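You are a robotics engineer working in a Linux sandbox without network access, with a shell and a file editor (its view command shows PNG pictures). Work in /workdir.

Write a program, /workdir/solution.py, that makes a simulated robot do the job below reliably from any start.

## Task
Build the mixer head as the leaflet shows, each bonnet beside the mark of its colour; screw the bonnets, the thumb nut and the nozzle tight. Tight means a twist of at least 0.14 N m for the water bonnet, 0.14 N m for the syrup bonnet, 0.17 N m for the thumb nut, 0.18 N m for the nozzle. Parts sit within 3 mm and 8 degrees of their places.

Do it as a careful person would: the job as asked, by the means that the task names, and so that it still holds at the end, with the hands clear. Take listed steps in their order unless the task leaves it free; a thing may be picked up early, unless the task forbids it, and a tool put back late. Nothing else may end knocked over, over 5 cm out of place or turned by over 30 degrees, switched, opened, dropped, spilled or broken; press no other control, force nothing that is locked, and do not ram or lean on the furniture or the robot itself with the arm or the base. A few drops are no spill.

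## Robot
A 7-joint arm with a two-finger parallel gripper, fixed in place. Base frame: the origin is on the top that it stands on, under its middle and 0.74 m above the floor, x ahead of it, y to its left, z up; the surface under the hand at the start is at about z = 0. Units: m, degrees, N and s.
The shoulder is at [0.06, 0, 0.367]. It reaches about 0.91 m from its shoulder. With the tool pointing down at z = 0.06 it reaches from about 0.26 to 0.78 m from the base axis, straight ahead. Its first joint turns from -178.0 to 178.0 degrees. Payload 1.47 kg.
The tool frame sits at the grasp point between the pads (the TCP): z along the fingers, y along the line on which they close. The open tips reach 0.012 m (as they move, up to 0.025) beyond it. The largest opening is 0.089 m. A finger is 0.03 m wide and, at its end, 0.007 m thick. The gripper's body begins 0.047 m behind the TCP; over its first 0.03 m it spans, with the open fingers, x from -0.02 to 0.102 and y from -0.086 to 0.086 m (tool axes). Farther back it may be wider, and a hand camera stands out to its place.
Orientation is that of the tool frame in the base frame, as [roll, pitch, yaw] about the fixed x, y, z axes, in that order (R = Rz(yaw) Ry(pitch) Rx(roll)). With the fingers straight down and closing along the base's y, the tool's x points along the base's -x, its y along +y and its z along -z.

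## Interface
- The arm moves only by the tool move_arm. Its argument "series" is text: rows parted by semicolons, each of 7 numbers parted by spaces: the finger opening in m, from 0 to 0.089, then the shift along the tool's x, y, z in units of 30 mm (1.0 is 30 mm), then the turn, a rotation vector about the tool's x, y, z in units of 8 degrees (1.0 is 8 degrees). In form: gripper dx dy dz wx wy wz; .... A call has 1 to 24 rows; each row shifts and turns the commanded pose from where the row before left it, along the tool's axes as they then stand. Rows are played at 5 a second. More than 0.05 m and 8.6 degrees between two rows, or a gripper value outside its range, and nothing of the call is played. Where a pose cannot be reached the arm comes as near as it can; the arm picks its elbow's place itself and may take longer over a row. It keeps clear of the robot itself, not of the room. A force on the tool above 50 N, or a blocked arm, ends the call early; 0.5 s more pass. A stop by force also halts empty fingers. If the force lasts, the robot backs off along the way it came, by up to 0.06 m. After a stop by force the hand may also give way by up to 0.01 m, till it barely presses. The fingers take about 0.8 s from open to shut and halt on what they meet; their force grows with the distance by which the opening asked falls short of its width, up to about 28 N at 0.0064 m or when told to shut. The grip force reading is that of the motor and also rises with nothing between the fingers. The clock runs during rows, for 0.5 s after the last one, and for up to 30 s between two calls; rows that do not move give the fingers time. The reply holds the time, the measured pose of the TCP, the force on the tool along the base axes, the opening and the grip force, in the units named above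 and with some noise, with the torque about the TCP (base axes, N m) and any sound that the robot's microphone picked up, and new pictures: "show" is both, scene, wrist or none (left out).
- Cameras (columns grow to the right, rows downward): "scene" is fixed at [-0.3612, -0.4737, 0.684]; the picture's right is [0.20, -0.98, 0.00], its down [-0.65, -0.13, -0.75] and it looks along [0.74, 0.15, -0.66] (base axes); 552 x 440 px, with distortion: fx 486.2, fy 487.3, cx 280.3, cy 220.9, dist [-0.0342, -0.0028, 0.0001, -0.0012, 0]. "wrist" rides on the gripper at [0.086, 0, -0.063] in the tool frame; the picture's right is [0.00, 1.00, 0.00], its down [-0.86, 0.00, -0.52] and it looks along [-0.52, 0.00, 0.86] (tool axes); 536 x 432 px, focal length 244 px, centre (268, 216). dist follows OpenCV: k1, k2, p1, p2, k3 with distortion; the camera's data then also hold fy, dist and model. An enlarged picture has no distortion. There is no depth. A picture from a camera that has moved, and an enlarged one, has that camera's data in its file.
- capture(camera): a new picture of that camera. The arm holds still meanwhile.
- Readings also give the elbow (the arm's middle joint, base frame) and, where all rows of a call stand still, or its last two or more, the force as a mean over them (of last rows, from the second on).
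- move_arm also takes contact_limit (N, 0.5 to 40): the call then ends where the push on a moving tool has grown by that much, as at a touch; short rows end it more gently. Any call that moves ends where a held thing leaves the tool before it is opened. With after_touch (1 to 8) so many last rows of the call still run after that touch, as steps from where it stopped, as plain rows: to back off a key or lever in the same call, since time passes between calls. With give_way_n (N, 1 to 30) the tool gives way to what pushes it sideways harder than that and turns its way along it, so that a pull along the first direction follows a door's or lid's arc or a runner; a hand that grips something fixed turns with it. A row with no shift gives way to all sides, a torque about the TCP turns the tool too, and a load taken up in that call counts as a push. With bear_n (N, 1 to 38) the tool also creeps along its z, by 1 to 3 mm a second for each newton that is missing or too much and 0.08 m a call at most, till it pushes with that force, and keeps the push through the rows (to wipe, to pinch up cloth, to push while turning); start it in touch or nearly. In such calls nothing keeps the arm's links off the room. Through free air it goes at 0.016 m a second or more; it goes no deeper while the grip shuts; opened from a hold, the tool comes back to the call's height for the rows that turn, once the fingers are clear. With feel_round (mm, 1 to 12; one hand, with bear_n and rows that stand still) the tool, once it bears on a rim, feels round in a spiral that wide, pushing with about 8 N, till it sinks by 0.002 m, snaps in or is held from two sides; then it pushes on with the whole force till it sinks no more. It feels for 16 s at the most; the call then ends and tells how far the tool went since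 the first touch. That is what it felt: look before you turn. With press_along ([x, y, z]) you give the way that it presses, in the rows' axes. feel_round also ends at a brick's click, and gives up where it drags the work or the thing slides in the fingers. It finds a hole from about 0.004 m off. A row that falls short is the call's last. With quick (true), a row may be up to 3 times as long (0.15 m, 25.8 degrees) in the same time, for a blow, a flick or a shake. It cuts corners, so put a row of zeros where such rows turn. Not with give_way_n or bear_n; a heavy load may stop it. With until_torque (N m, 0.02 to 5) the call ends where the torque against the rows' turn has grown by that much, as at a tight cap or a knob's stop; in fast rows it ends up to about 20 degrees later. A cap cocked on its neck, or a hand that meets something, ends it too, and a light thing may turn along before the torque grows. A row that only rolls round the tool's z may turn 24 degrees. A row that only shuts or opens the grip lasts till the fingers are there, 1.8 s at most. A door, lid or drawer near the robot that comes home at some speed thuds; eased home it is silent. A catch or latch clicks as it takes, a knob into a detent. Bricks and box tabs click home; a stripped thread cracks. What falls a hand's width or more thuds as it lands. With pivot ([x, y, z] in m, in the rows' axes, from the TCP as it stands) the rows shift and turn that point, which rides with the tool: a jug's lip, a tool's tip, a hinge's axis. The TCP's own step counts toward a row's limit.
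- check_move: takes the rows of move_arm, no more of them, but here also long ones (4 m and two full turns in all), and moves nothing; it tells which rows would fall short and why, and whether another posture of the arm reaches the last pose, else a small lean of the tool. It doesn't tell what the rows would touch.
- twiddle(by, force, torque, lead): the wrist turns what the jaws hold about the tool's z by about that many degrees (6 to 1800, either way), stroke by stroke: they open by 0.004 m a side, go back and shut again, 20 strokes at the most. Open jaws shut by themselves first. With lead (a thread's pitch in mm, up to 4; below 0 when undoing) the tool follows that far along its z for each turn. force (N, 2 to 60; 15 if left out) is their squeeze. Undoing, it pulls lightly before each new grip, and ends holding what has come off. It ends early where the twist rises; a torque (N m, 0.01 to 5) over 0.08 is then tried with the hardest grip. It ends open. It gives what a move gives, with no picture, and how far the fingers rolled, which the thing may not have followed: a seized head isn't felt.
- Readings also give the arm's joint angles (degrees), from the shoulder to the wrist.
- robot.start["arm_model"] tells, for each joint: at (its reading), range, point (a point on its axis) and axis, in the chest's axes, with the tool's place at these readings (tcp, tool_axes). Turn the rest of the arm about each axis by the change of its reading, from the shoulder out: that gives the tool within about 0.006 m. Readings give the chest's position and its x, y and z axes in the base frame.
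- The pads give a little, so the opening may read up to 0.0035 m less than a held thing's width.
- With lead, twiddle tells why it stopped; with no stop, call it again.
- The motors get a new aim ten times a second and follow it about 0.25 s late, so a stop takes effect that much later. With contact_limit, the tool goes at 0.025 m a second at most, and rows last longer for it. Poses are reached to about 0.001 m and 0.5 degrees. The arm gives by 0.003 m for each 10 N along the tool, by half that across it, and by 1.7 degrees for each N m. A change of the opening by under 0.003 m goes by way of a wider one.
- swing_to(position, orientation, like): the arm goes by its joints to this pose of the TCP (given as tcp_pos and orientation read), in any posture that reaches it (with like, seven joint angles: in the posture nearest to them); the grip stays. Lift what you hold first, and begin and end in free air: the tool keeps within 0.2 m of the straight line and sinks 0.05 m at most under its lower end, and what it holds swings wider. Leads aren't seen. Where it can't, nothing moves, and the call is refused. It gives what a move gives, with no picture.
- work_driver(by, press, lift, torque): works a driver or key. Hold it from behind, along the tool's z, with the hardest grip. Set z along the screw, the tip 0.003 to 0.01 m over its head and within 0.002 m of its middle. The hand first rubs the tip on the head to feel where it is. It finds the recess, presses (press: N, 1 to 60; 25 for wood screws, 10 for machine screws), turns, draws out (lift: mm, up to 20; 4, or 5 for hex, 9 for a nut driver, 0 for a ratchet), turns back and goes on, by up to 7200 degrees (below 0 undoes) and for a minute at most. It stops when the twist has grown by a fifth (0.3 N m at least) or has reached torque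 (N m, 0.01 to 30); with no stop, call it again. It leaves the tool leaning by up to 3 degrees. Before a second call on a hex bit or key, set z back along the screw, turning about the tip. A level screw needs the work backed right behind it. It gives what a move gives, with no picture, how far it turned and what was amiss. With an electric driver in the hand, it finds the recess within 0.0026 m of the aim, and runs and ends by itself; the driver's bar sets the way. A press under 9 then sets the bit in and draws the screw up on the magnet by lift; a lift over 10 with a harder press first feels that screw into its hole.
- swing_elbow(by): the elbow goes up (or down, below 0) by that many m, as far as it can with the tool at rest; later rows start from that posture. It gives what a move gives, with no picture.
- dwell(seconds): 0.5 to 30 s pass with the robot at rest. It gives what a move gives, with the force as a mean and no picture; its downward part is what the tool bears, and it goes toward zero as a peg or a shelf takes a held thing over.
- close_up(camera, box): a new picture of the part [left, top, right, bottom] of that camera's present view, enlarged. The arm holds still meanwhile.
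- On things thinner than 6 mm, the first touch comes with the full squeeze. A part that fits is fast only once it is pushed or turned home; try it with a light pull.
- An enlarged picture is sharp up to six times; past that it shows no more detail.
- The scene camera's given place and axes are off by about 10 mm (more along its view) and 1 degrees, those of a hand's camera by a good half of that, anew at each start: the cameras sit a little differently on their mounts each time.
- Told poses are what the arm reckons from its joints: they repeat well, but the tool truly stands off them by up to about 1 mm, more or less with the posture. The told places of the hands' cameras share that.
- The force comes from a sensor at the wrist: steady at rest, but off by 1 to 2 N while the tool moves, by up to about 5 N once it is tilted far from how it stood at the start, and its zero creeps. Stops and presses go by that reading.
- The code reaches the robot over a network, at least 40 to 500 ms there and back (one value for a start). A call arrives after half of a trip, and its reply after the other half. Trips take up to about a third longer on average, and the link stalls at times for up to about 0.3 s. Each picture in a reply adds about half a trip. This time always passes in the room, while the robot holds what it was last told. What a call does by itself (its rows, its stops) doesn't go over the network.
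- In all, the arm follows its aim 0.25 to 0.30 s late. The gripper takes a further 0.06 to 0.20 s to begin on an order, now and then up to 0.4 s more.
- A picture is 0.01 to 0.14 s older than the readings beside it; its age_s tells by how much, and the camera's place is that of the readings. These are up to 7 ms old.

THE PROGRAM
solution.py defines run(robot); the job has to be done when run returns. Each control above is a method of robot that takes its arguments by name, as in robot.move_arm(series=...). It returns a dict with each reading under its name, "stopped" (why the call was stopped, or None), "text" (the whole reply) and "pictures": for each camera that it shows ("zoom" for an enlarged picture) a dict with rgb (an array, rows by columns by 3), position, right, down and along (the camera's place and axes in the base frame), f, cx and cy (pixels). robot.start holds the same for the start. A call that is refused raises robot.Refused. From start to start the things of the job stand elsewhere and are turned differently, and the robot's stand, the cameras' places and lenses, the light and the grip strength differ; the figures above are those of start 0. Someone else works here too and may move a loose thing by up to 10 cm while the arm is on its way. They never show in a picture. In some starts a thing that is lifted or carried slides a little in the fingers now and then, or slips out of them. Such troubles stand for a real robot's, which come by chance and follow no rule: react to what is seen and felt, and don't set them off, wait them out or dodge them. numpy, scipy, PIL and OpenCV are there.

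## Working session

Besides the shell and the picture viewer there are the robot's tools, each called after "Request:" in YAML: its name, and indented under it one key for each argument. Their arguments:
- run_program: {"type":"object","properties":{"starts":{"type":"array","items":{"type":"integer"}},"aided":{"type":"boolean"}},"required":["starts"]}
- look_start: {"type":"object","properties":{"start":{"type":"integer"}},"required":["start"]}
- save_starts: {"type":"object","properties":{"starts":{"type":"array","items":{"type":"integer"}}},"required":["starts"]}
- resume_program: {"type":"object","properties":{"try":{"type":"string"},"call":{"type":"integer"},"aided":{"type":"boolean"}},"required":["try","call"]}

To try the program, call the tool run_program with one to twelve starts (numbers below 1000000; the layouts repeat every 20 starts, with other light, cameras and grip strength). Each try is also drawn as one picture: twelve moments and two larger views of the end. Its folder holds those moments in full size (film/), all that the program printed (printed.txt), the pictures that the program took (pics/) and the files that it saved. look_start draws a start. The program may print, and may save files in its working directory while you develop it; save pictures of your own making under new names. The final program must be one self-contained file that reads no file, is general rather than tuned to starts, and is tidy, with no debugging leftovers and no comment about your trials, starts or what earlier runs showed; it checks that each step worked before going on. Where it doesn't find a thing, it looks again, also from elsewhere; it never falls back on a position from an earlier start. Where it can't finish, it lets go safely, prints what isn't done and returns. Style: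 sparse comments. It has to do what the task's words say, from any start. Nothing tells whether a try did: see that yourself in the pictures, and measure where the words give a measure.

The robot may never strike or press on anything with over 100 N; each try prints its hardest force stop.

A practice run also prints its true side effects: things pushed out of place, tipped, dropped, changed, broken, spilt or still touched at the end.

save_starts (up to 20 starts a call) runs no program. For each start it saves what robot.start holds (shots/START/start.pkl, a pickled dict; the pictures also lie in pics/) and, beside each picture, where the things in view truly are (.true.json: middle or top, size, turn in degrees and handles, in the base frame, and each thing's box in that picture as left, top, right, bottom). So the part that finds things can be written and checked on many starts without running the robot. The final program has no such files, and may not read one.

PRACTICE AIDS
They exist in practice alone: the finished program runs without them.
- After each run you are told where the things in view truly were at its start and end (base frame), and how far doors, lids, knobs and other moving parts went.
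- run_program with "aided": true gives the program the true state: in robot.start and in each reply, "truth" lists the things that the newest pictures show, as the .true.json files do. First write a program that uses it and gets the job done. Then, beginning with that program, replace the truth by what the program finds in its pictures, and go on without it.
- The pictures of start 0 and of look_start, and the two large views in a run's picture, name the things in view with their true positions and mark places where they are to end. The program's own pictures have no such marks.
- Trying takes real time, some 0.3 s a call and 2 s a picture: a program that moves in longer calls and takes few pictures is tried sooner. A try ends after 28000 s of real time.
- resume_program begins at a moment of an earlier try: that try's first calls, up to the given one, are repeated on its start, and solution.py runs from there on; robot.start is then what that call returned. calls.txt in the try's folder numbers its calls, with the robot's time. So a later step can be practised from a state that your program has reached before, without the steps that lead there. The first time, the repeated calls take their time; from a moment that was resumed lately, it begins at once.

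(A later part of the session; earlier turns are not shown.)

```bash
cd /workdir; wc -l src/*; ls dev runs | head -120
```

```text
   232 src/a_base.py
    87 src/b_arm.py
   132 src/c_view.py
    83 src/d_body.py
   178 src/e_shapes.py
   143 src/f_parts.py
   184 src/g_find.py
   212 src/h_cell.py
   244 src/h_finder.py
   182 src/i_plan.py
   398 src/j_job.py
  2075 total
dev:
bodycal.py
bodycal2.py
build.py
data.py
ed.py
fit0.py
hp.py
kin.py
lay.py
load.py
montage.py
pics.py
plantest.py
prof.py
prof2.py
rec.py
recal.py
sheet.py
snap.py
sol.py
st.py
state.py
t1.py
t10.py
t11.py
t12.py
t13.py
t14.py
t15.py
t16.py
t17.py
t18.py
t19.py
t2.py
t20.py
t21.py
t22.py
t23.py
t24.py
t25.py
t26.py
t27.py
t28.py
t3.py
t4.py
t5.py
t6.py
t7.py
t8.py
t9.py
tab.py
table.py
tr.py
world.py
x1.py
x2.py
x3.py
x4.py
x5.py
x5_old.py
x6.py
x7.py

runs:
002_start1
003_start6
004_start0
005_start0
005_start11
007_start10
007_start14
007_start17
007_start19
007_start3
007_start6
007_start7
007_start9
008_start0
008_start1
008_start11
008_start12
008_start15
008_start16
008_start18
008_start2
008_start3
008_start4
008_start5
008_start8
009_start11
010_start11
011_start11
012_start11
013_start11
013_start4
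013_start9
014_start9
015_start100
015_start101
015_start102
015_start103
015_start105
015_start106
015_start107
015_start108
015_start109
015_start110
015_start112
015_start113
016_start101
017_start100
017_start102
017_start104
017_start107
017_start108
017_start111
017_start114
017_start115
017_start116
```

```bash
cd /workdir; cat src/i_plan.py
```

```text
# ---------------------------------------------------------------- choosing grips

GAP = 0.005
LIFT = 0.06


def pad_share(hold, grips):
    """How much of the band lies on the pads, as a share of what is enough, and how far off their middle.
    Where they reach only just past it, it counts for less."""
    shares = []
    for beside in (2.5, -2.5, 1.3, -1.3, 0, 0):
        p = apply(inverse(grips), hold.band + [beside * MM, 0, 0]) / MM
        x, back = np.abs(p[..., 0]), tip_depth(hold.width) / MM - p[..., 2]
        on = (np.hypot(np.maximum(x - 10, 0), np.maximum(4.3 - back, 0)) < 4) & (back < 38)
        shares.append(np.minimum(on.mean(1) / hold.enough, 1))
    return np.minimum(shares[::2], shares[1::2]).mean(0), np.abs((p[..., 0] * on).sum(1)) / np.maximum(on.sum(1), 1)


def grips_of(kind, hold, lean):
    """Tool poses in the part's frame, the fingers leaning by so many degrees from its axis, and a cost for each."""
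    R = hold.axes @ DOWN @ about("y", lean)
    depths = span(-16, 30, 1) if lean else np.r_[span(-12, 0, 1), span(0.3, 3.3, 0.5), span(4, 30, 1)]
    offsets = np.array([0, 4, 8, 12, 17] + [22, 27] * isinstance(kind.shape, Plate))
    across, deep = grid(np.r_[offsets, -offsets[1:]], depths).T * MM
    grips = frame(R, hold.band.mean(0) - np.stack([across, 0 * deep, tip_depth(hold.width) - deep], 1) @ R.T)
    share, aside = pad_share(hold, grips)
    balls = hand_balls(hold.width + 4 * MM)
    good = (share > 0.35) & (clearance(apply(grips, balls[:, :3]), balls[:, 3], kind.shape.solids(np.eye(4))) > MM / 2)
    cost = 8 * (1 - share) ** 2 + 2 * (1 - share) + (aside / 9) ** 2 + (abs(lean) / 40) ** 2 + 0.3 * bool(lean) + np.abs(deep)
    order = np.flatnonzero(good)[np.argsort(cost[good], kind="stable")]
    return grips[order], cost[order]


def spun(shape, poses):
    """All the poses that differ from these only by a spin that does not matter."""
    return np.concatenate([pose @ frame(about("z", shape.spins)) for pose in poses])


class Stop:
    """A pose of the hand at a part or at its place, with the way straight out of it."""

    def __init__(self, cost, tool, part, way, hold):
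        self.cost, self.tool, self.part, self.way, self.hold = cost, tool, part, way, hold


class Planner(Finder):
    def __init__(self, robot):
        super().__init__(robot)
        self.crowded = []

    def strain(self, tools, thing):
        """A cost for having the hand at these poses, round the part; infinite where it cannot be."""
        cost = np.full(len(tools), np.inf)
        joints, reached = posture(tools)
        live = np.flatnonzero(reached)
        for opening, arm in ((thing.hold.width + 2 * GAP, True), (thing.hold.width, False)):
            if len(live):
                room = self.room(tools[live], hand_balls(opening), but=[thing], joints=joints[live] if arm else None, limit=3 * MM)
                live, room = live[room > 0.55 * MM], room[room > 0.55 * MM]
        if len(live):
            tools, joints = tools[live], joints[live]
            above = self.room(moved(tools, 6 * MM * UP), hand_balls(thing.hold.width + 2 * GAP), [thing], joints, 6 * MM)
            margin = np.minimum(joints - JOINT_LOW, JOINT_HIGH - joints).min(1)
            cost[live] = (1.2 * (1 - room / (3 * MM)) ** 2 + 4 * (1 - above / (6 * MM)) ** 2 + 6 * tools[:, 2, 1] ** 2
                          + np.maximum(1 - margin / 20, 0) + (joints[:, 4] / 90) ** 2 + (joints[:, 6] / 400) ** 2
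                          + 4 * self.mishaps(tools))
        return cost

    def way_out(self, tool, part, thing, rise):
        """A free straight way for the hand and the part; straight up by rise from a seat."""
        back = -tool[:3, 2]
        ways = [UP * rise] if rise else [LIFT * unit(way) for way in (UP, UP + back, back + 0.2 * UP) if unit(way)[2] > 0.2]
        steps = np.linspace(0, 1, 13)
        for way in ways:
            tools = np.array([moved(tool, step * way) for step in steps])
            joints, reached = posture(tools)
            if reached.all() and np.abs(np.diff(joints, axis=0)).max() < 8:
                balls = hand_balls(thing.hold.width + 2 * GAP)
                own = clearance(apply(tools, balls[:, :3]), balls[:, 3], thing.kind.shape.solids(part))
                room = np.minimum(own, self.room(tools, balls, [thing], joints))
                load = thing.balls(inverse(tool) @ part)
                free = np.ones(1) if rise else clearance(apply(tools, load[:, :3]), 0, self.solids([thing]))
                if room.min() >= min(room[0] - 0.1 * MM, 2 * MM) and free.min() >= min(free[0] - MM, -1.5 * MM):
                    return way
        return None

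    def possible(self, thing, parts, grips):
        """A quick test, by reach and by a few points of the hand, of which grips may serve at one of the part's poses."""
        tools = spun(thing.kind.shape, parts)[None] @ grips[:, None]
        ends = [grips[:, 2, 3].argmin(), 0, grips[:, 2, 3].argmax()]
        tools = tools[:, posture(tools[ends])[1].reshape(3, -1).any(0)]
        if not tools.size:
            return np.zeros(len(grips), bool)
        balls = hand_balls(thing.hold.width)
        balls = balls[(balls[:, 3] > 0.02) | (np.abs(np.abs(balls[:, 0]) - 13.9 * MM) < 1e-5)]
        points = apply(tools.reshape(-1, 4, 4), balls[:, :3])
        room = np.minimum(clearance(points, balls[:, 3], self.solids([thing]), MM), (points[..., 2] - balls[:, 3]).min(1))
        return (room > MM / 2).reshape(len(grips), -1).any(1)

    def stops(self, thing, parts, grips, rise=0):
        """For each grip a lower bound of its cost at any of the part's poses, and a function that gives its best stop."""
        parts = spun(thing.kind.shape, parts)
        tools = parts[None] @ grips[:, None]
        costs = self.strain(tools.reshape(-1, 4, 4), thing).reshape(len(grips), -1)

        def best(i):
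            for j in np.argsort(costs[i])[:6]:
                way = self.way_out(tools[i, j], parts[j], thing, rise) if costs[i, j] < np.inf else None
                if way is not None:
                    return Stop(costs[i, j], tools[i, j], parts[j], way, thing.hold)
            return None

        return costs.min(1), best

    def transfer(self, thing, targets, rise=0):
        """The best grip that serves both where the part is and at a target: the stop at the part, and the whole cost."""
        shape = thing.kind.shape
        sources = [thing.pose] + [turned_over(shape, thing.pose)] * thing.kind.two_way
        sources = [levelled(shape, source) for source in sources]
        choice, least = None, np.inf
        for lean in thing.hold.leans:
            grips, costs = grips_of(thing.kind, thing.hold, lean)
            if len(grips) and costs[0] + 0.5 < least:
                live = self.possible(thing, sources, grips)
                live[live] = live.any() and self.possible(thing, targets, grips[live])
                for batch in np.array_split(np.flatnonzero(live), live.sum() // 12 + 1)[:6]:
                    if len(batch) and costs[batch[0]] + 0.5 < least:
                        taking, take = self.stops(thing, sources, grips[batch])
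                        putting, put = self.stops(thing, targets, grips[batch], rise)
                        bounds = costs[batch] + taking + putting
                        for k in np.argsort(bounds)[:4]:
                            first = take(k) if bounds[k] < least else None
                            second = first and put(k)
                            if second and costs[batch[k]] + first.cost + second.cost < least:
                                choice, least = first, costs[batch[k]] + first.cost + second.cost
        return choice, least

    def free_spots(self, thing):
        """Places on the bare bench with room round them, the handiest first."""
        spots = apply(self.body, grid(span(-0.42, 0.42, 0.015), span(-0.17, 0.17, 0.015), [0]))
        room = clearance(spots[:, None] + [[0, 0, 0.01], [0, 0, 0.09]], 0, self.solids([thing]), 0.09) - thing.kind.shape.radius
        out = np.linalg.norm((spots - SHOULDER)[:, :2], axis=1)
        cost = -room / 0.02 + ((out - 0.45) / 0.13) ** 4 + np.linalg.norm(spots - self.body[:3, 3], axis=1) / 0.3
        cost += 3 * (np.linalg.norm((spots - thing.middle)[:, :2], axis=1) < 0.04)
        cost += sum(20 * (np.linalg.norm((spots - place)[:, :2], axis=1) < 0.07) for place in self.crowded)
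        chosen = []
        for spot in spots[room > 0.012][np.argsort(cost[room > 0.012])]:
            if len(chosen) < 4 and all(np.linalg.norm(spot - other) > 0.08 for other in chosen):
                chosen.append(spot)
        return chosen

    def resting(self, thing, spot, upright):
        """The part standing at a spot, or lying there with its top toward the robot."""
        shape = thing.kind.shape
        if upright or isinstance(shape, Plate):
            return [flat(*spot[:2], yaw) for yaw in ((0, 45, 90, 135) if isinstance(shape, Plate) else (0,))]
        turns = [about("z", heading(SHOULDER - spot) + aside) @ about("y", 90) for aside in (0, 50, -50)]
        return [frame(R, spot + UP * shape.radius - R @ shape.middle) for R in turns]

    def seating(self, seat):
        """The pose at which a part is let go at its seat, and how far above that it hovers."""
        height = seat.rest + seat.drop
        return [seat.pose(height)], (max(seat.entry + 9, 64) - height) * MM

    def plan(self, thing, seat):
        """The stop at which to take the part, and where to put it down on the way: None where it goes straight in."""
        thing.hold, spots = thing.kind.holds[0], self.free_spots(thing)
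        direct, least = (None, np.inf) if seat is None else self.transfer(thing, *self.seating(seat))
        best = direct, None
        for thing.hold, upright in itertools.product(thing.kind.holds, (True, False)):
            extra = (4 if upright else 9) + (thing.hold is not thing.kind.holds[0]) + 3 * thing.moves
            for spot in spots if least > extra + 2 else ():
                targets = self.resting(thing, spot, upright)
                stop, cost = self.transfer(thing, targets)
                if cost + extra < least:
                    best, least = (stop, targets), cost + extra
                if cost < 5:
                    break
        trace("plan", thing.kind.name, least, best[0] and angle(best[0].tool[:3, 2], -best[0].part[:3, 2]), best[1] and "park %.0f" % angle(best[1][0][:3, 2], UP), best[0] and thing.kind.holds.index(best[0].hold))
        return best
```

```bash
cd /workdir; cat src/j_job.py
```

```text
# ---------------------------------------------------------------- handling the parts

STROKE = 220


class Handler(Planner):
    def __init__(self, robot):
        super().__init__(robot)
        self.exit = None

    def withdraw(self):
        """Goes back along the way by which the hand came down; lets go of a part that is stuck."""
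        if self.exit is not None:
            hover, way = self.exit
            goal = moved(self.arm.pose, way * max((hover - self.arm.pose[:3, 3]) @ way, 0))
            stopped = self.arm.line(goal, step=0.005, contact_limit=15)
            if stopped and self.holds():
                self.let_go()
            self.exit = None
            self.heed(stopped)

    def dip(self, goal, way):
        """Eases down to the goal and notes the way back; gives how far short it ended."""
        self.exit = goal[:3, 3] + way, unit(way)
        return self.arm.ease(goal)

    def holds(self):
        return self.held is not None and self.arm.opening > 0.4 * self.held.hold.width

    def pinch(self, thing, tool):
        """Shuts the fingers on a part; a little higher where they meet what it rests on."""
        for lift in (0.8, 1.6, 2.4, 3.2):
            self.arm.set_grip(thing.hold.width - 0.01)
            excess = (self.arm.opening - thing.hold.width) / MM
            trace("shut", excess, (self.arm.pose - tool)[:3, 3] / MM, np.array(self.arm.state["wrist_force"]))
            if -2.5 < excess < 1.5:
                return
            self.arm.set_grip(thing.hold.width + 2 * GAP)
            if excess < 0:
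                break
            self.heed(self.arm.line(moved(tool, lift * MM * UP)))
        raise Trouble(f"the fingers did not close on the {thing.kind.name} as they should")

    def take(self, thing, stop):
        arm, kind, shape, thing.hold = self.arm, thing.kind, thing.kind.shape, stop.hold
        arm.set_grip(stop.hold.width + 2 * GAP)
        self.travel(moved(stop.tool, stop.way))
        self.spoilt.append(stop.tool)
        view = self.shoot(self.around(thing.middle, kind.size + 0.016))
        cues = self.close_cues(thing, [view])
        near, far = (climb(kind, cues, stop.part, np.eye(3), (reach, reach, 0), (0, 0, 0)) for reach in (1, 6))
        score, part = near if near[0] > 0.8 * far[0] else far
        if kind is not SPRING:
            part = fit_pose(shape, part, [view], cues[0].screen, np.eye(3), (2, 2, 0.01, 0.01, 0.01, 0.05))
        trace("hover", kind.name, score, (part - stop.part)[:3, 3] / MM, kind=kind.name, pose=part)
        if score < 0.7 * needed(kind) or gap(part, stop.part) > 4 * MM:
            raise Trouble(f"the {kind.name} is not where it was")
        tool = part @ inverse(stop.part) @ stop.tool
        self.heed(arm.line(moved(tool, 0.9 * stop.way)))
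        if self.dip(tool, stop.way) > 3 * MM:
            raise Trouble(f"the hand met something on its way to the {kind.name}")
        self.pinch(thing, tool)
        self.spoilt.pop()
        held = inverse(arm.pose) @ part
        squared = held[:3, 0] if kind is YOKE else held[:3, 2]
        R = swing_onto(squared, squared * ([0, 1, 0] if stop.hold.endwise else [1, 0, 1])) @ held[:3, :3]
        thing.in_hand = frame(R, apply(held, shape.middle) * [1, 0, 1] - R @ shape.middle)
        self.held, arm.grip = thing, 0.0
        self.withdraw()
        self.check_hold(fresh=True)

    def check_hold(self, fresh=False):
        """Measures how the part sits between the fingers; gives the view, and whether the part has slid.

        One view does not tell a level shift from an upright one: a small one in a fresh grip counts as level."""
        thing, kind, shape = self.held, self.held.kind, self.held.kind.shape
        if not self.holds():
            raise Trouble(f"the {kind.name} has left the fingers")
        thing.pose = self.arm.pose @ thing.in_hand
        view = self.shoot(np.vstack([self.around(point, 0.014) for point in apply(thing.pose, shape.hull)]))
        cues, expected, level = [Cues(view, thing.middle, FINE)], view.tool @ thing.in_hand, unit(cross(view.tool[:3, 1], UP))
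        axes = np.stack([level, view.tool[:3, 1], cross(level, view.tool[:3, 1])], 1)
        band = apply(expected, thing.hold.band)
        pivot = band[np.linalg.norm(band - apply(view.tool, UP * (tip_depth(thing.hold.width) - 8 * MM)), axis=1).argmin()]
        near, _ = climb(kind, cues, expected, axes, (0.4, 0.5, 0), (0, 0, 0), (1, 1, 0.5))
        far, pose = slipped(kind, cues, expected, axes, pivot)
        slid = far > 1.1 * near + 0.03
        slack = (0.5, 0.7, 2, 0.01, 2, 0.01) if slid else (1, 0.7, 0.01, 0.01, 0.01, 0.01) if fresh else (0.01, 0.7, 1, 0.01, 0.01, 0.01)
        pose = pose if slid else expected
        if kind is not SPRING:
            pose = fit_pose(shape, pose, [view], [], axes, slack)
        trace("hold", kind.name, near, far, "SLID" * int(slid), (apply(pose, shape.middle) - apply(expected, shape.middle)) @ axes / MM, angle(pose[:3, 2], expected[:3, 2]), "open", self.arm.opening / MM, kind=kind.name, pose=pose, expected=expected)
        thing.in_hand, thing.pose = inverse(view.tool) @ pose, pose
        return view, slid

    def stop_at(self, targets, rise=0, lifts=(0, 2, 4, 6)):
        """The best stop for the held part at one of the targets, or a little above; or None."""
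        for lift in lifts:
            raised = [moved(target, lift * MM * UP) for target in targets]
            stop = self.stops(self.held, raised, inverse(self.held.in_hand)[None], rise and rise - lift * MM)[1](0)
            if stop:
                return stop
        return None

    def carry(self, targets, rise=0):
        """Brings the held part over one of the targets; gives the stop and a view of the part, or None."""
        for _ in range(3):
            stop = self.stop_at(targets, rise)
            if stop is None:
                break
            self.travel(moved(stop.tool, stop.way))
            view, slid = self.check_hold()
            if not slid:
                return stop, view
        return None

    def aligned(self, target):
        """The hand's pose, turned as little as may be, that puts the held part at the target."""
        part = self.arm.pose @ self.held.in_hand
        R = swing_onto(part[:3, 2], target[:3, 2]) @ part[:3, :3]
        if self.held.kind is YOKE:
            R = about("z", (heading(target[:3, 0]) - heading(R[:, 0]) + 90) % 180 - 90) @ R
        return frame(R, target[:3, 3]) @ inverse(self.held.in_hand)

    def let_go(self):
        thing = self.held
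        thing.pose, self.held = self.arm.pose @ thing.in_hand, None
        self.arm.set_grip(thing.hold.width + 2 * GAP)
        self.withdraw()

    def parking(self):
        """Places on the bench for the part as it is held; standing if that can be."""
        thing, kind = self.held, self.held.kind
        spots = self.free_spots(thing)
        for turns, lift in ((None, 0), (kind.rests()[::3], 0), (kind.rests()[::3], 0.01), (kind.rests()[::3], 0.02)):
            for spot in spots:
                targets = self.resting(thing, spot, True) if turns is None else [
                    frame(R, spot + UP * (kind.depth(R) + lift) - R @ kind.shape.middle) for R in turns]
                if self.stop_at(targets, lifts=(0, 3)):
                    return targets
        raise Trouble(f"there is no room to put the {kind.name} down")

    def park(self, targets=None):
        """Puts the held part down on the bench."""
        thing = self.held
        carried = targets and self.carry(targets) or self.carry(self.parking())
        if not carried:
            raise Trouble(f"the {thing.kind.name} could not be put down")
        stop = carried[0]
        goal = moved(self.aligned(stop.part), -MM * UP)
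        self.heed(self.arm.line(moved(goal, 0.9 * stop.way)))
        short = self.dip(goal, stop.way)
        trace("parked", thing.kind.name, short / MM, kind=thing.kind.name, pose=stop.part)
        if short > 6 * MM:
            self.crowded.append(stop.part[:3, 3])
            raise Trouble("the place on the bench is not free")
        self.let_go()

    def foot(self, seat):
        """The height of the held part's foot over the body, in mm."""
        return (inverse(seat.body) @ self.arm.pose @ self.held.in_hand)[2, 3] / MM

    def view_of(self, seat):
        return self.shoot(self.around(seat.pose((DECK + seat.entry) / 2)[:3, 3], 0.075))

    def look_at_body(self, seat, views):
        """Measures the body anew from where the hand is now."""
        solids = [solid for thing in self.things for solid in thing.solids()]
        body = fit_pose(VALVE, self.body, views, solids, np.eye(3), (1, 1, 0.7, 0.01, 0.01, 0.15))
        trace("body", (apply(body, UP * 0.05) - apply(self.body, UP * 0.05)) / MM, kind="body", pose=body)
        seat.body = body if gap(body, self.body) < 3 * MM else self.body

    def sink(self, seat, goal, depth):
        """Lowers the held part into its seat; where it lands on a rim, lifts it a little and tries the likeliest
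        other place. Tells whether it is in, or so far in that it will drop home."""
        arm, spots = self.arm, grid(span(-3, 3, 0.25), span(-3, 3, 0.25), [0])
        fits = np.exp(-(np.linalg.norm(spots - spots[:, None], axis=2) / 0.75) ** 4)
        odds, shift, lifted = (1 + (spots ** 2).sum(1) / 1.5) ** -2.5, np.zeros(3), []
        for tries in range(11):
            arm.line(*lifted, moved(goal, shift * MM), step=0.0015, contact_limit=8 if tries else 5)
            foot, place = self.foot(seat), (arm.pose - goal)[:3, 3] / MM
            trace("peck" if tries else "sunk", foot, "of", depth, shift[:2], place[:2], np.array(arm.state["wrist_force"]))
            guided = foot < min(seat.entry - 4, depth + 9)
            if not self.holds() or foot < depth + 2.2 or guided and tries >= 7:
                break
            odds = odds * (1 - 0.85 * fits[np.linalg.norm(spots - place, axis=1).argmin()])
            last, shift = shift, spots[(fits @ odds).argmax()] + 0.6 * (shift - place) * [1, 1, 0]
            lifted = [moved(goal, (across + UP * (place[2] + 1.4)) * MM) for across in (last, shift)]
        return self.holds() and (guided or foot < depth + 2.2)

    def insert(self, seat):
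        """Sets the held part into its seat and lets go; tells whether the grip allowed that."""
        arm, thing = self.arm, self.held
        targets, rise = self.seating(seat)
        carried = self.carry(targets, rise)
        if not carried:
            return False
        stop, view = carried
        depth = seat.rest + seat.drop + (stop.part - targets[0])[2, 3] / MM
        self.look_at_body(seat, [view, self.view_of(seat)])
        self.heed(arm.line(self.aligned(seat.pose(seat.entry + 6)), step=0.008))
        seat.thing, goal = thing, self.aligned(seat.pose(depth - (depth < seat.rest + 0.5)))
        self.exit = goal[:3, 3] + UP * max(0.06, rise + 0.01), UP
        if not self.sink(seat, goal, depth):
            raise Trouble(f"the {thing.kind.name} would not go in")
        self.let_go()
        return True

    def height_at(self, seat, views):
        """How high the part's foot is on its seat, in mm; infinite where it is askew or does not show."""
        thing, kind = seat.thing, seat.kind
        self.look_at_body(seat, views)
        cues = self.close_cues(thing, views)
        steps = grid(span(-0.5, 0.5, 0.25), span(-0.5, 0.5, 0.25), [0]) * MM
        poses = [seat.pose(height) for height in np.arange(seat.home - 4, seat.entry + 4)]
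        score, pose = best_pose(kind, cues, [(T[:3, :3], apply(T, kind.shape.middle) + steps) for T in poses])
        askew, leaning = climb(kind, cues, pose, np.eye(3), (4, 4, 4), (12, 12, 0), (1, 0.5))
        if askew > 1.2 * score + 0.05:
            pose = leaning
        trace("seated", kind.name, score, askew, apply(inverse(seat.pose(0)), pose[:3, 3]) / MM, angle(pose[:3, 2], UP), kind=kind.name, pose=pose)
        if max(score, askew) < 0.6 * needed(kind):
            return np.inf
        thing.pose, foot = pose, apply(inverse(seat.pose(0)), pose[:3, 3]) / MM
        return foot[2] if np.hypot(*foot[:2]) < 2.5 and angle(pose[:3, 2], UP) < 6 else np.inf

    def sits(self, seat, height, play, here=True):
        """Whether the part is on its seat no higher than that, seen from here or else from two sides."""
        thing = seat.thing
        thing.pose = seat.pose(height)
        if here and self.height_at(seat, [self.view_of(seat)]) < height + play:
            return True
        thing.pose = seat.pose(height)
        return self.height_at(seat, self.close_views(thing)) < height + play

    def spin(self, seat, degrees, torque):
        """Turns a part on its thread stroke by stroke; tells whether the twist stopped it."""
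        arm, thread, width, way = self.arm, seat.thread, seat.kind.holds[0].width, np.sign(degrees)
        foot = np.clip(seat.thing.pose[2, 3] / MM, seat.home, thread.start)
        tools = seat.pose(thread.tips) @ frame(about("z", span(0, 355, 5)) @ DOWN, UP * tip_depth(width))
        tool = tools[np.abs(posture(tools)[0][:, 6] + way * STROKE / 2).argmin()]
        rise = UP * (seat.kind.shape.height + 0.015 - thread.tips * MM)
        arm.set_grip(width + 2 * GAP)
        self.travel(moved(tool, foot * MM * UP + rise))
        self.look_at_body(seat, [self.view_of(seat)])
        tool[:2, 3] = seat.pose(0)[:2, 3]
        wound, stopped = arm.joints[6], None
        for _ in range(int(abs(degrees) / STROKE) + 1):
            if self.dip(moved(tool, foot * MM * UP), rise + 0.03 * UP) > 3 * MM:
                raise Trouble(f"the hand met something at the {seat.kind.name}")
            stopped = arm.call("twiddle", by=way * STROKE, lead=way * thread.pitch, torque=torque)
            trace("twiddle", arm.state.get("fingers rolled"), "z", (arm.pose - tool)[2, 3] / MM, arm.joints, arm.opening / MM)
            arm.set_grip(width + 0.008)
            if stopped:
                break
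            foot = np.clip(foot - way * STROKE / 360 * thread.pitch, seat.home, thread.start)
            back = wound - arm.joints[6]
            self.heed(arm.roll(back + (heading(arm.pose[:3, 0]) - heading(tool[:3, 0]) - back + 180) % 360 - 180))
        self.withdraw()
        return bool(stopped) and "twist" in stopped

    def tighten(self, seat):
        thread = seat.thread
        length = 360 * (thread.start - seat.home) / thread.pitch
        stopped = self.spin(seat, length + 720, 1.6 * thread.torque)
        home = self.sits(seat, seat.home, 2.2)
        if home and not stopped:
            stopped = self.spin(seat, 360, 1.25 * thread.torque)
        if stopped and not home:
            self.spin(seat, -length, 3 * thread.torque)
        seat.done = stopped and home
        if not seat.done:
            seat.thing.fitted = False
            raise Trouble(f"the {seat.kind.name} did not come tight")


# ---------------------------------------------------------------- the job

class Builder(Handler):
    def fetch(self, seat):
        """Takes a part for the seat; stands it up first, or moves a neighbour aside, where no grip serves."""
        things = [thing for thing in self.loose() if thing.kind is seat.kind]
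        if not things:
            self.hunt([seat.kind])
            if not any(thing.kind is seat.kind for thing in self.loose()):
                raise Lacking(f"no {seat.kind.name} was found")
            return
        thing = min(things, key=lambda thing: thing.failures + gap(thing.pose, seat.pose(0)))
        if not self.look_over(thing):
            return
        thing.failures += 1
        (stop, targets), place = self.plan(thing, seat), thing.middle
        for other in sorted(self.loose(), key=lambda other: np.linalg.norm(other.middle - place))[1:4]:
            if stop is None and np.linalg.norm(other.middle - place) < 0.13 and other in self.things and self.look_over(other):
                (stop, targets), thing = self.plan(other, None), other
        if stop is None:
            raise Trouble(f"no grip was found for the {seat.kind.name}")
        self.take(thing, stop)
        thing.failures = 0
        if targets:
            self.park(targets)
            thing.moves += 1

    def look_over(self, thing):
        """Measures a part and checks on its neighbours; tells whether it is still there."""
        place, absent = thing.middle, self.missing()
        if self.inspect(thing):
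            self.review([self.shoot(self.around(thing.middle, 0.16))])
        self.hunt([kind for kind in self.missing() if kind not in absent], place)
        return thing in self.things

    def advance(self, seat):
        """Brings a step one stage nearer to its end."""
        if self.held:
            thing = self.held
            thing.failures += 1
            if thing.kind is not seat.kind or thing.failures > 2 or not self.insert(seat):
                seat.thing = None
                return self.park()
            thing.fitted = self.sits(seat, seat.rest, 5.5 if seat.thread else 3)
        elif seat.thing and not seat.thing.fitted:
            seat.thing.fitted = self.sits(seat, seat.rest, 5.5 if seat.thread else 3, here=False)
        elif seat.thing:
            return self.tighten(seat)
        else:
            return self.fetch(seat)
        if seat.thing.fitted:
            seat.done = seat.thread is None
        else:
            thing, seat.thing = seat.thing, None
            self.look_over(thing)

    def recover(self, seat):
        """After a mishap: clears the hand, and finds a part that has slipped out."""
        self.arm.play(self.arm.still(2))
        lost = self.held if self.held and not self.holds() else None
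        if lost:
            lost.pose, self.held = self.arm.pose @ lost.in_hand, None
        self.withdraw()
        if self.held:
            self.check_hold()
        if lost:
            self.arm.set_grip(FULL_OPEN)
            over = lost.kind is seat.kind and np.linalg.norm((lost.middle - seat.pose(0)[:3, 3])[:2]) < 0.015
            seat.thing = lost if over else None
            if not over:
                self.things.remove(lost)
                self.hunt([lost.kind], lost.middle * [1, 1, 0])

    def fill(self, seat):
        """Does one step of the leaflet; tells whether that worked."""
        seat.body, mishap = self.body, False
        for _ in range(24):
            try:
                if mishap:
                    mishap = False
                    self.recover(seat)
                self.advance(seat)
            except (Trouble, ValueError) as trouble:
                print(f"At the {seat.kind.name}: {trouble}")
                trace("TROUBLE", seat.kind.name, trouble, repr(trouble)[:12])
                mishap = True
            if seat.done:
                break
        return seat.done

    def lower(self):
        """Lowers what the hand holds till it touches, and lets go."""
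        if self.holds():
            pose = self.arm.pose
            self.dip(moved(pose, -UP * self.held.balls(pose @ self.held.in_hand)[:, 2].min()), UP * pose[2, 3])
            self.let_go()

    def stand_clear(self):
        """Puts down what the hand may still hold, and lifts it clear."""
        for action in (self.withdraw, lambda: self.holds() and self.park(), self.withdraw, self.lower,
                       lambda: self.travel(self.sight(self.body[:3, 3], 0.36, 15))):
            try:
                action()
            except Trouble as trouble:
                print("While clearing up:", trouble)


def run(robot):
    builder, steps = Builder(robot), seats()
    try:
        builder.explore()
        for seat in steps:
            trace("=====", seat.kind.name)
            if not builder.fill(seat):
                break
    except (Trouble, Lacking) as trouble:
        print("Stopped:", trouble)
    if builder.body is not None:
        builder.stand_clear()
    undone = [seat.kind.name for seat in steps if not seat.done]
    print("Not done: " + ", ".join(undone) if undone else "The mixer head is built and tight.")
```

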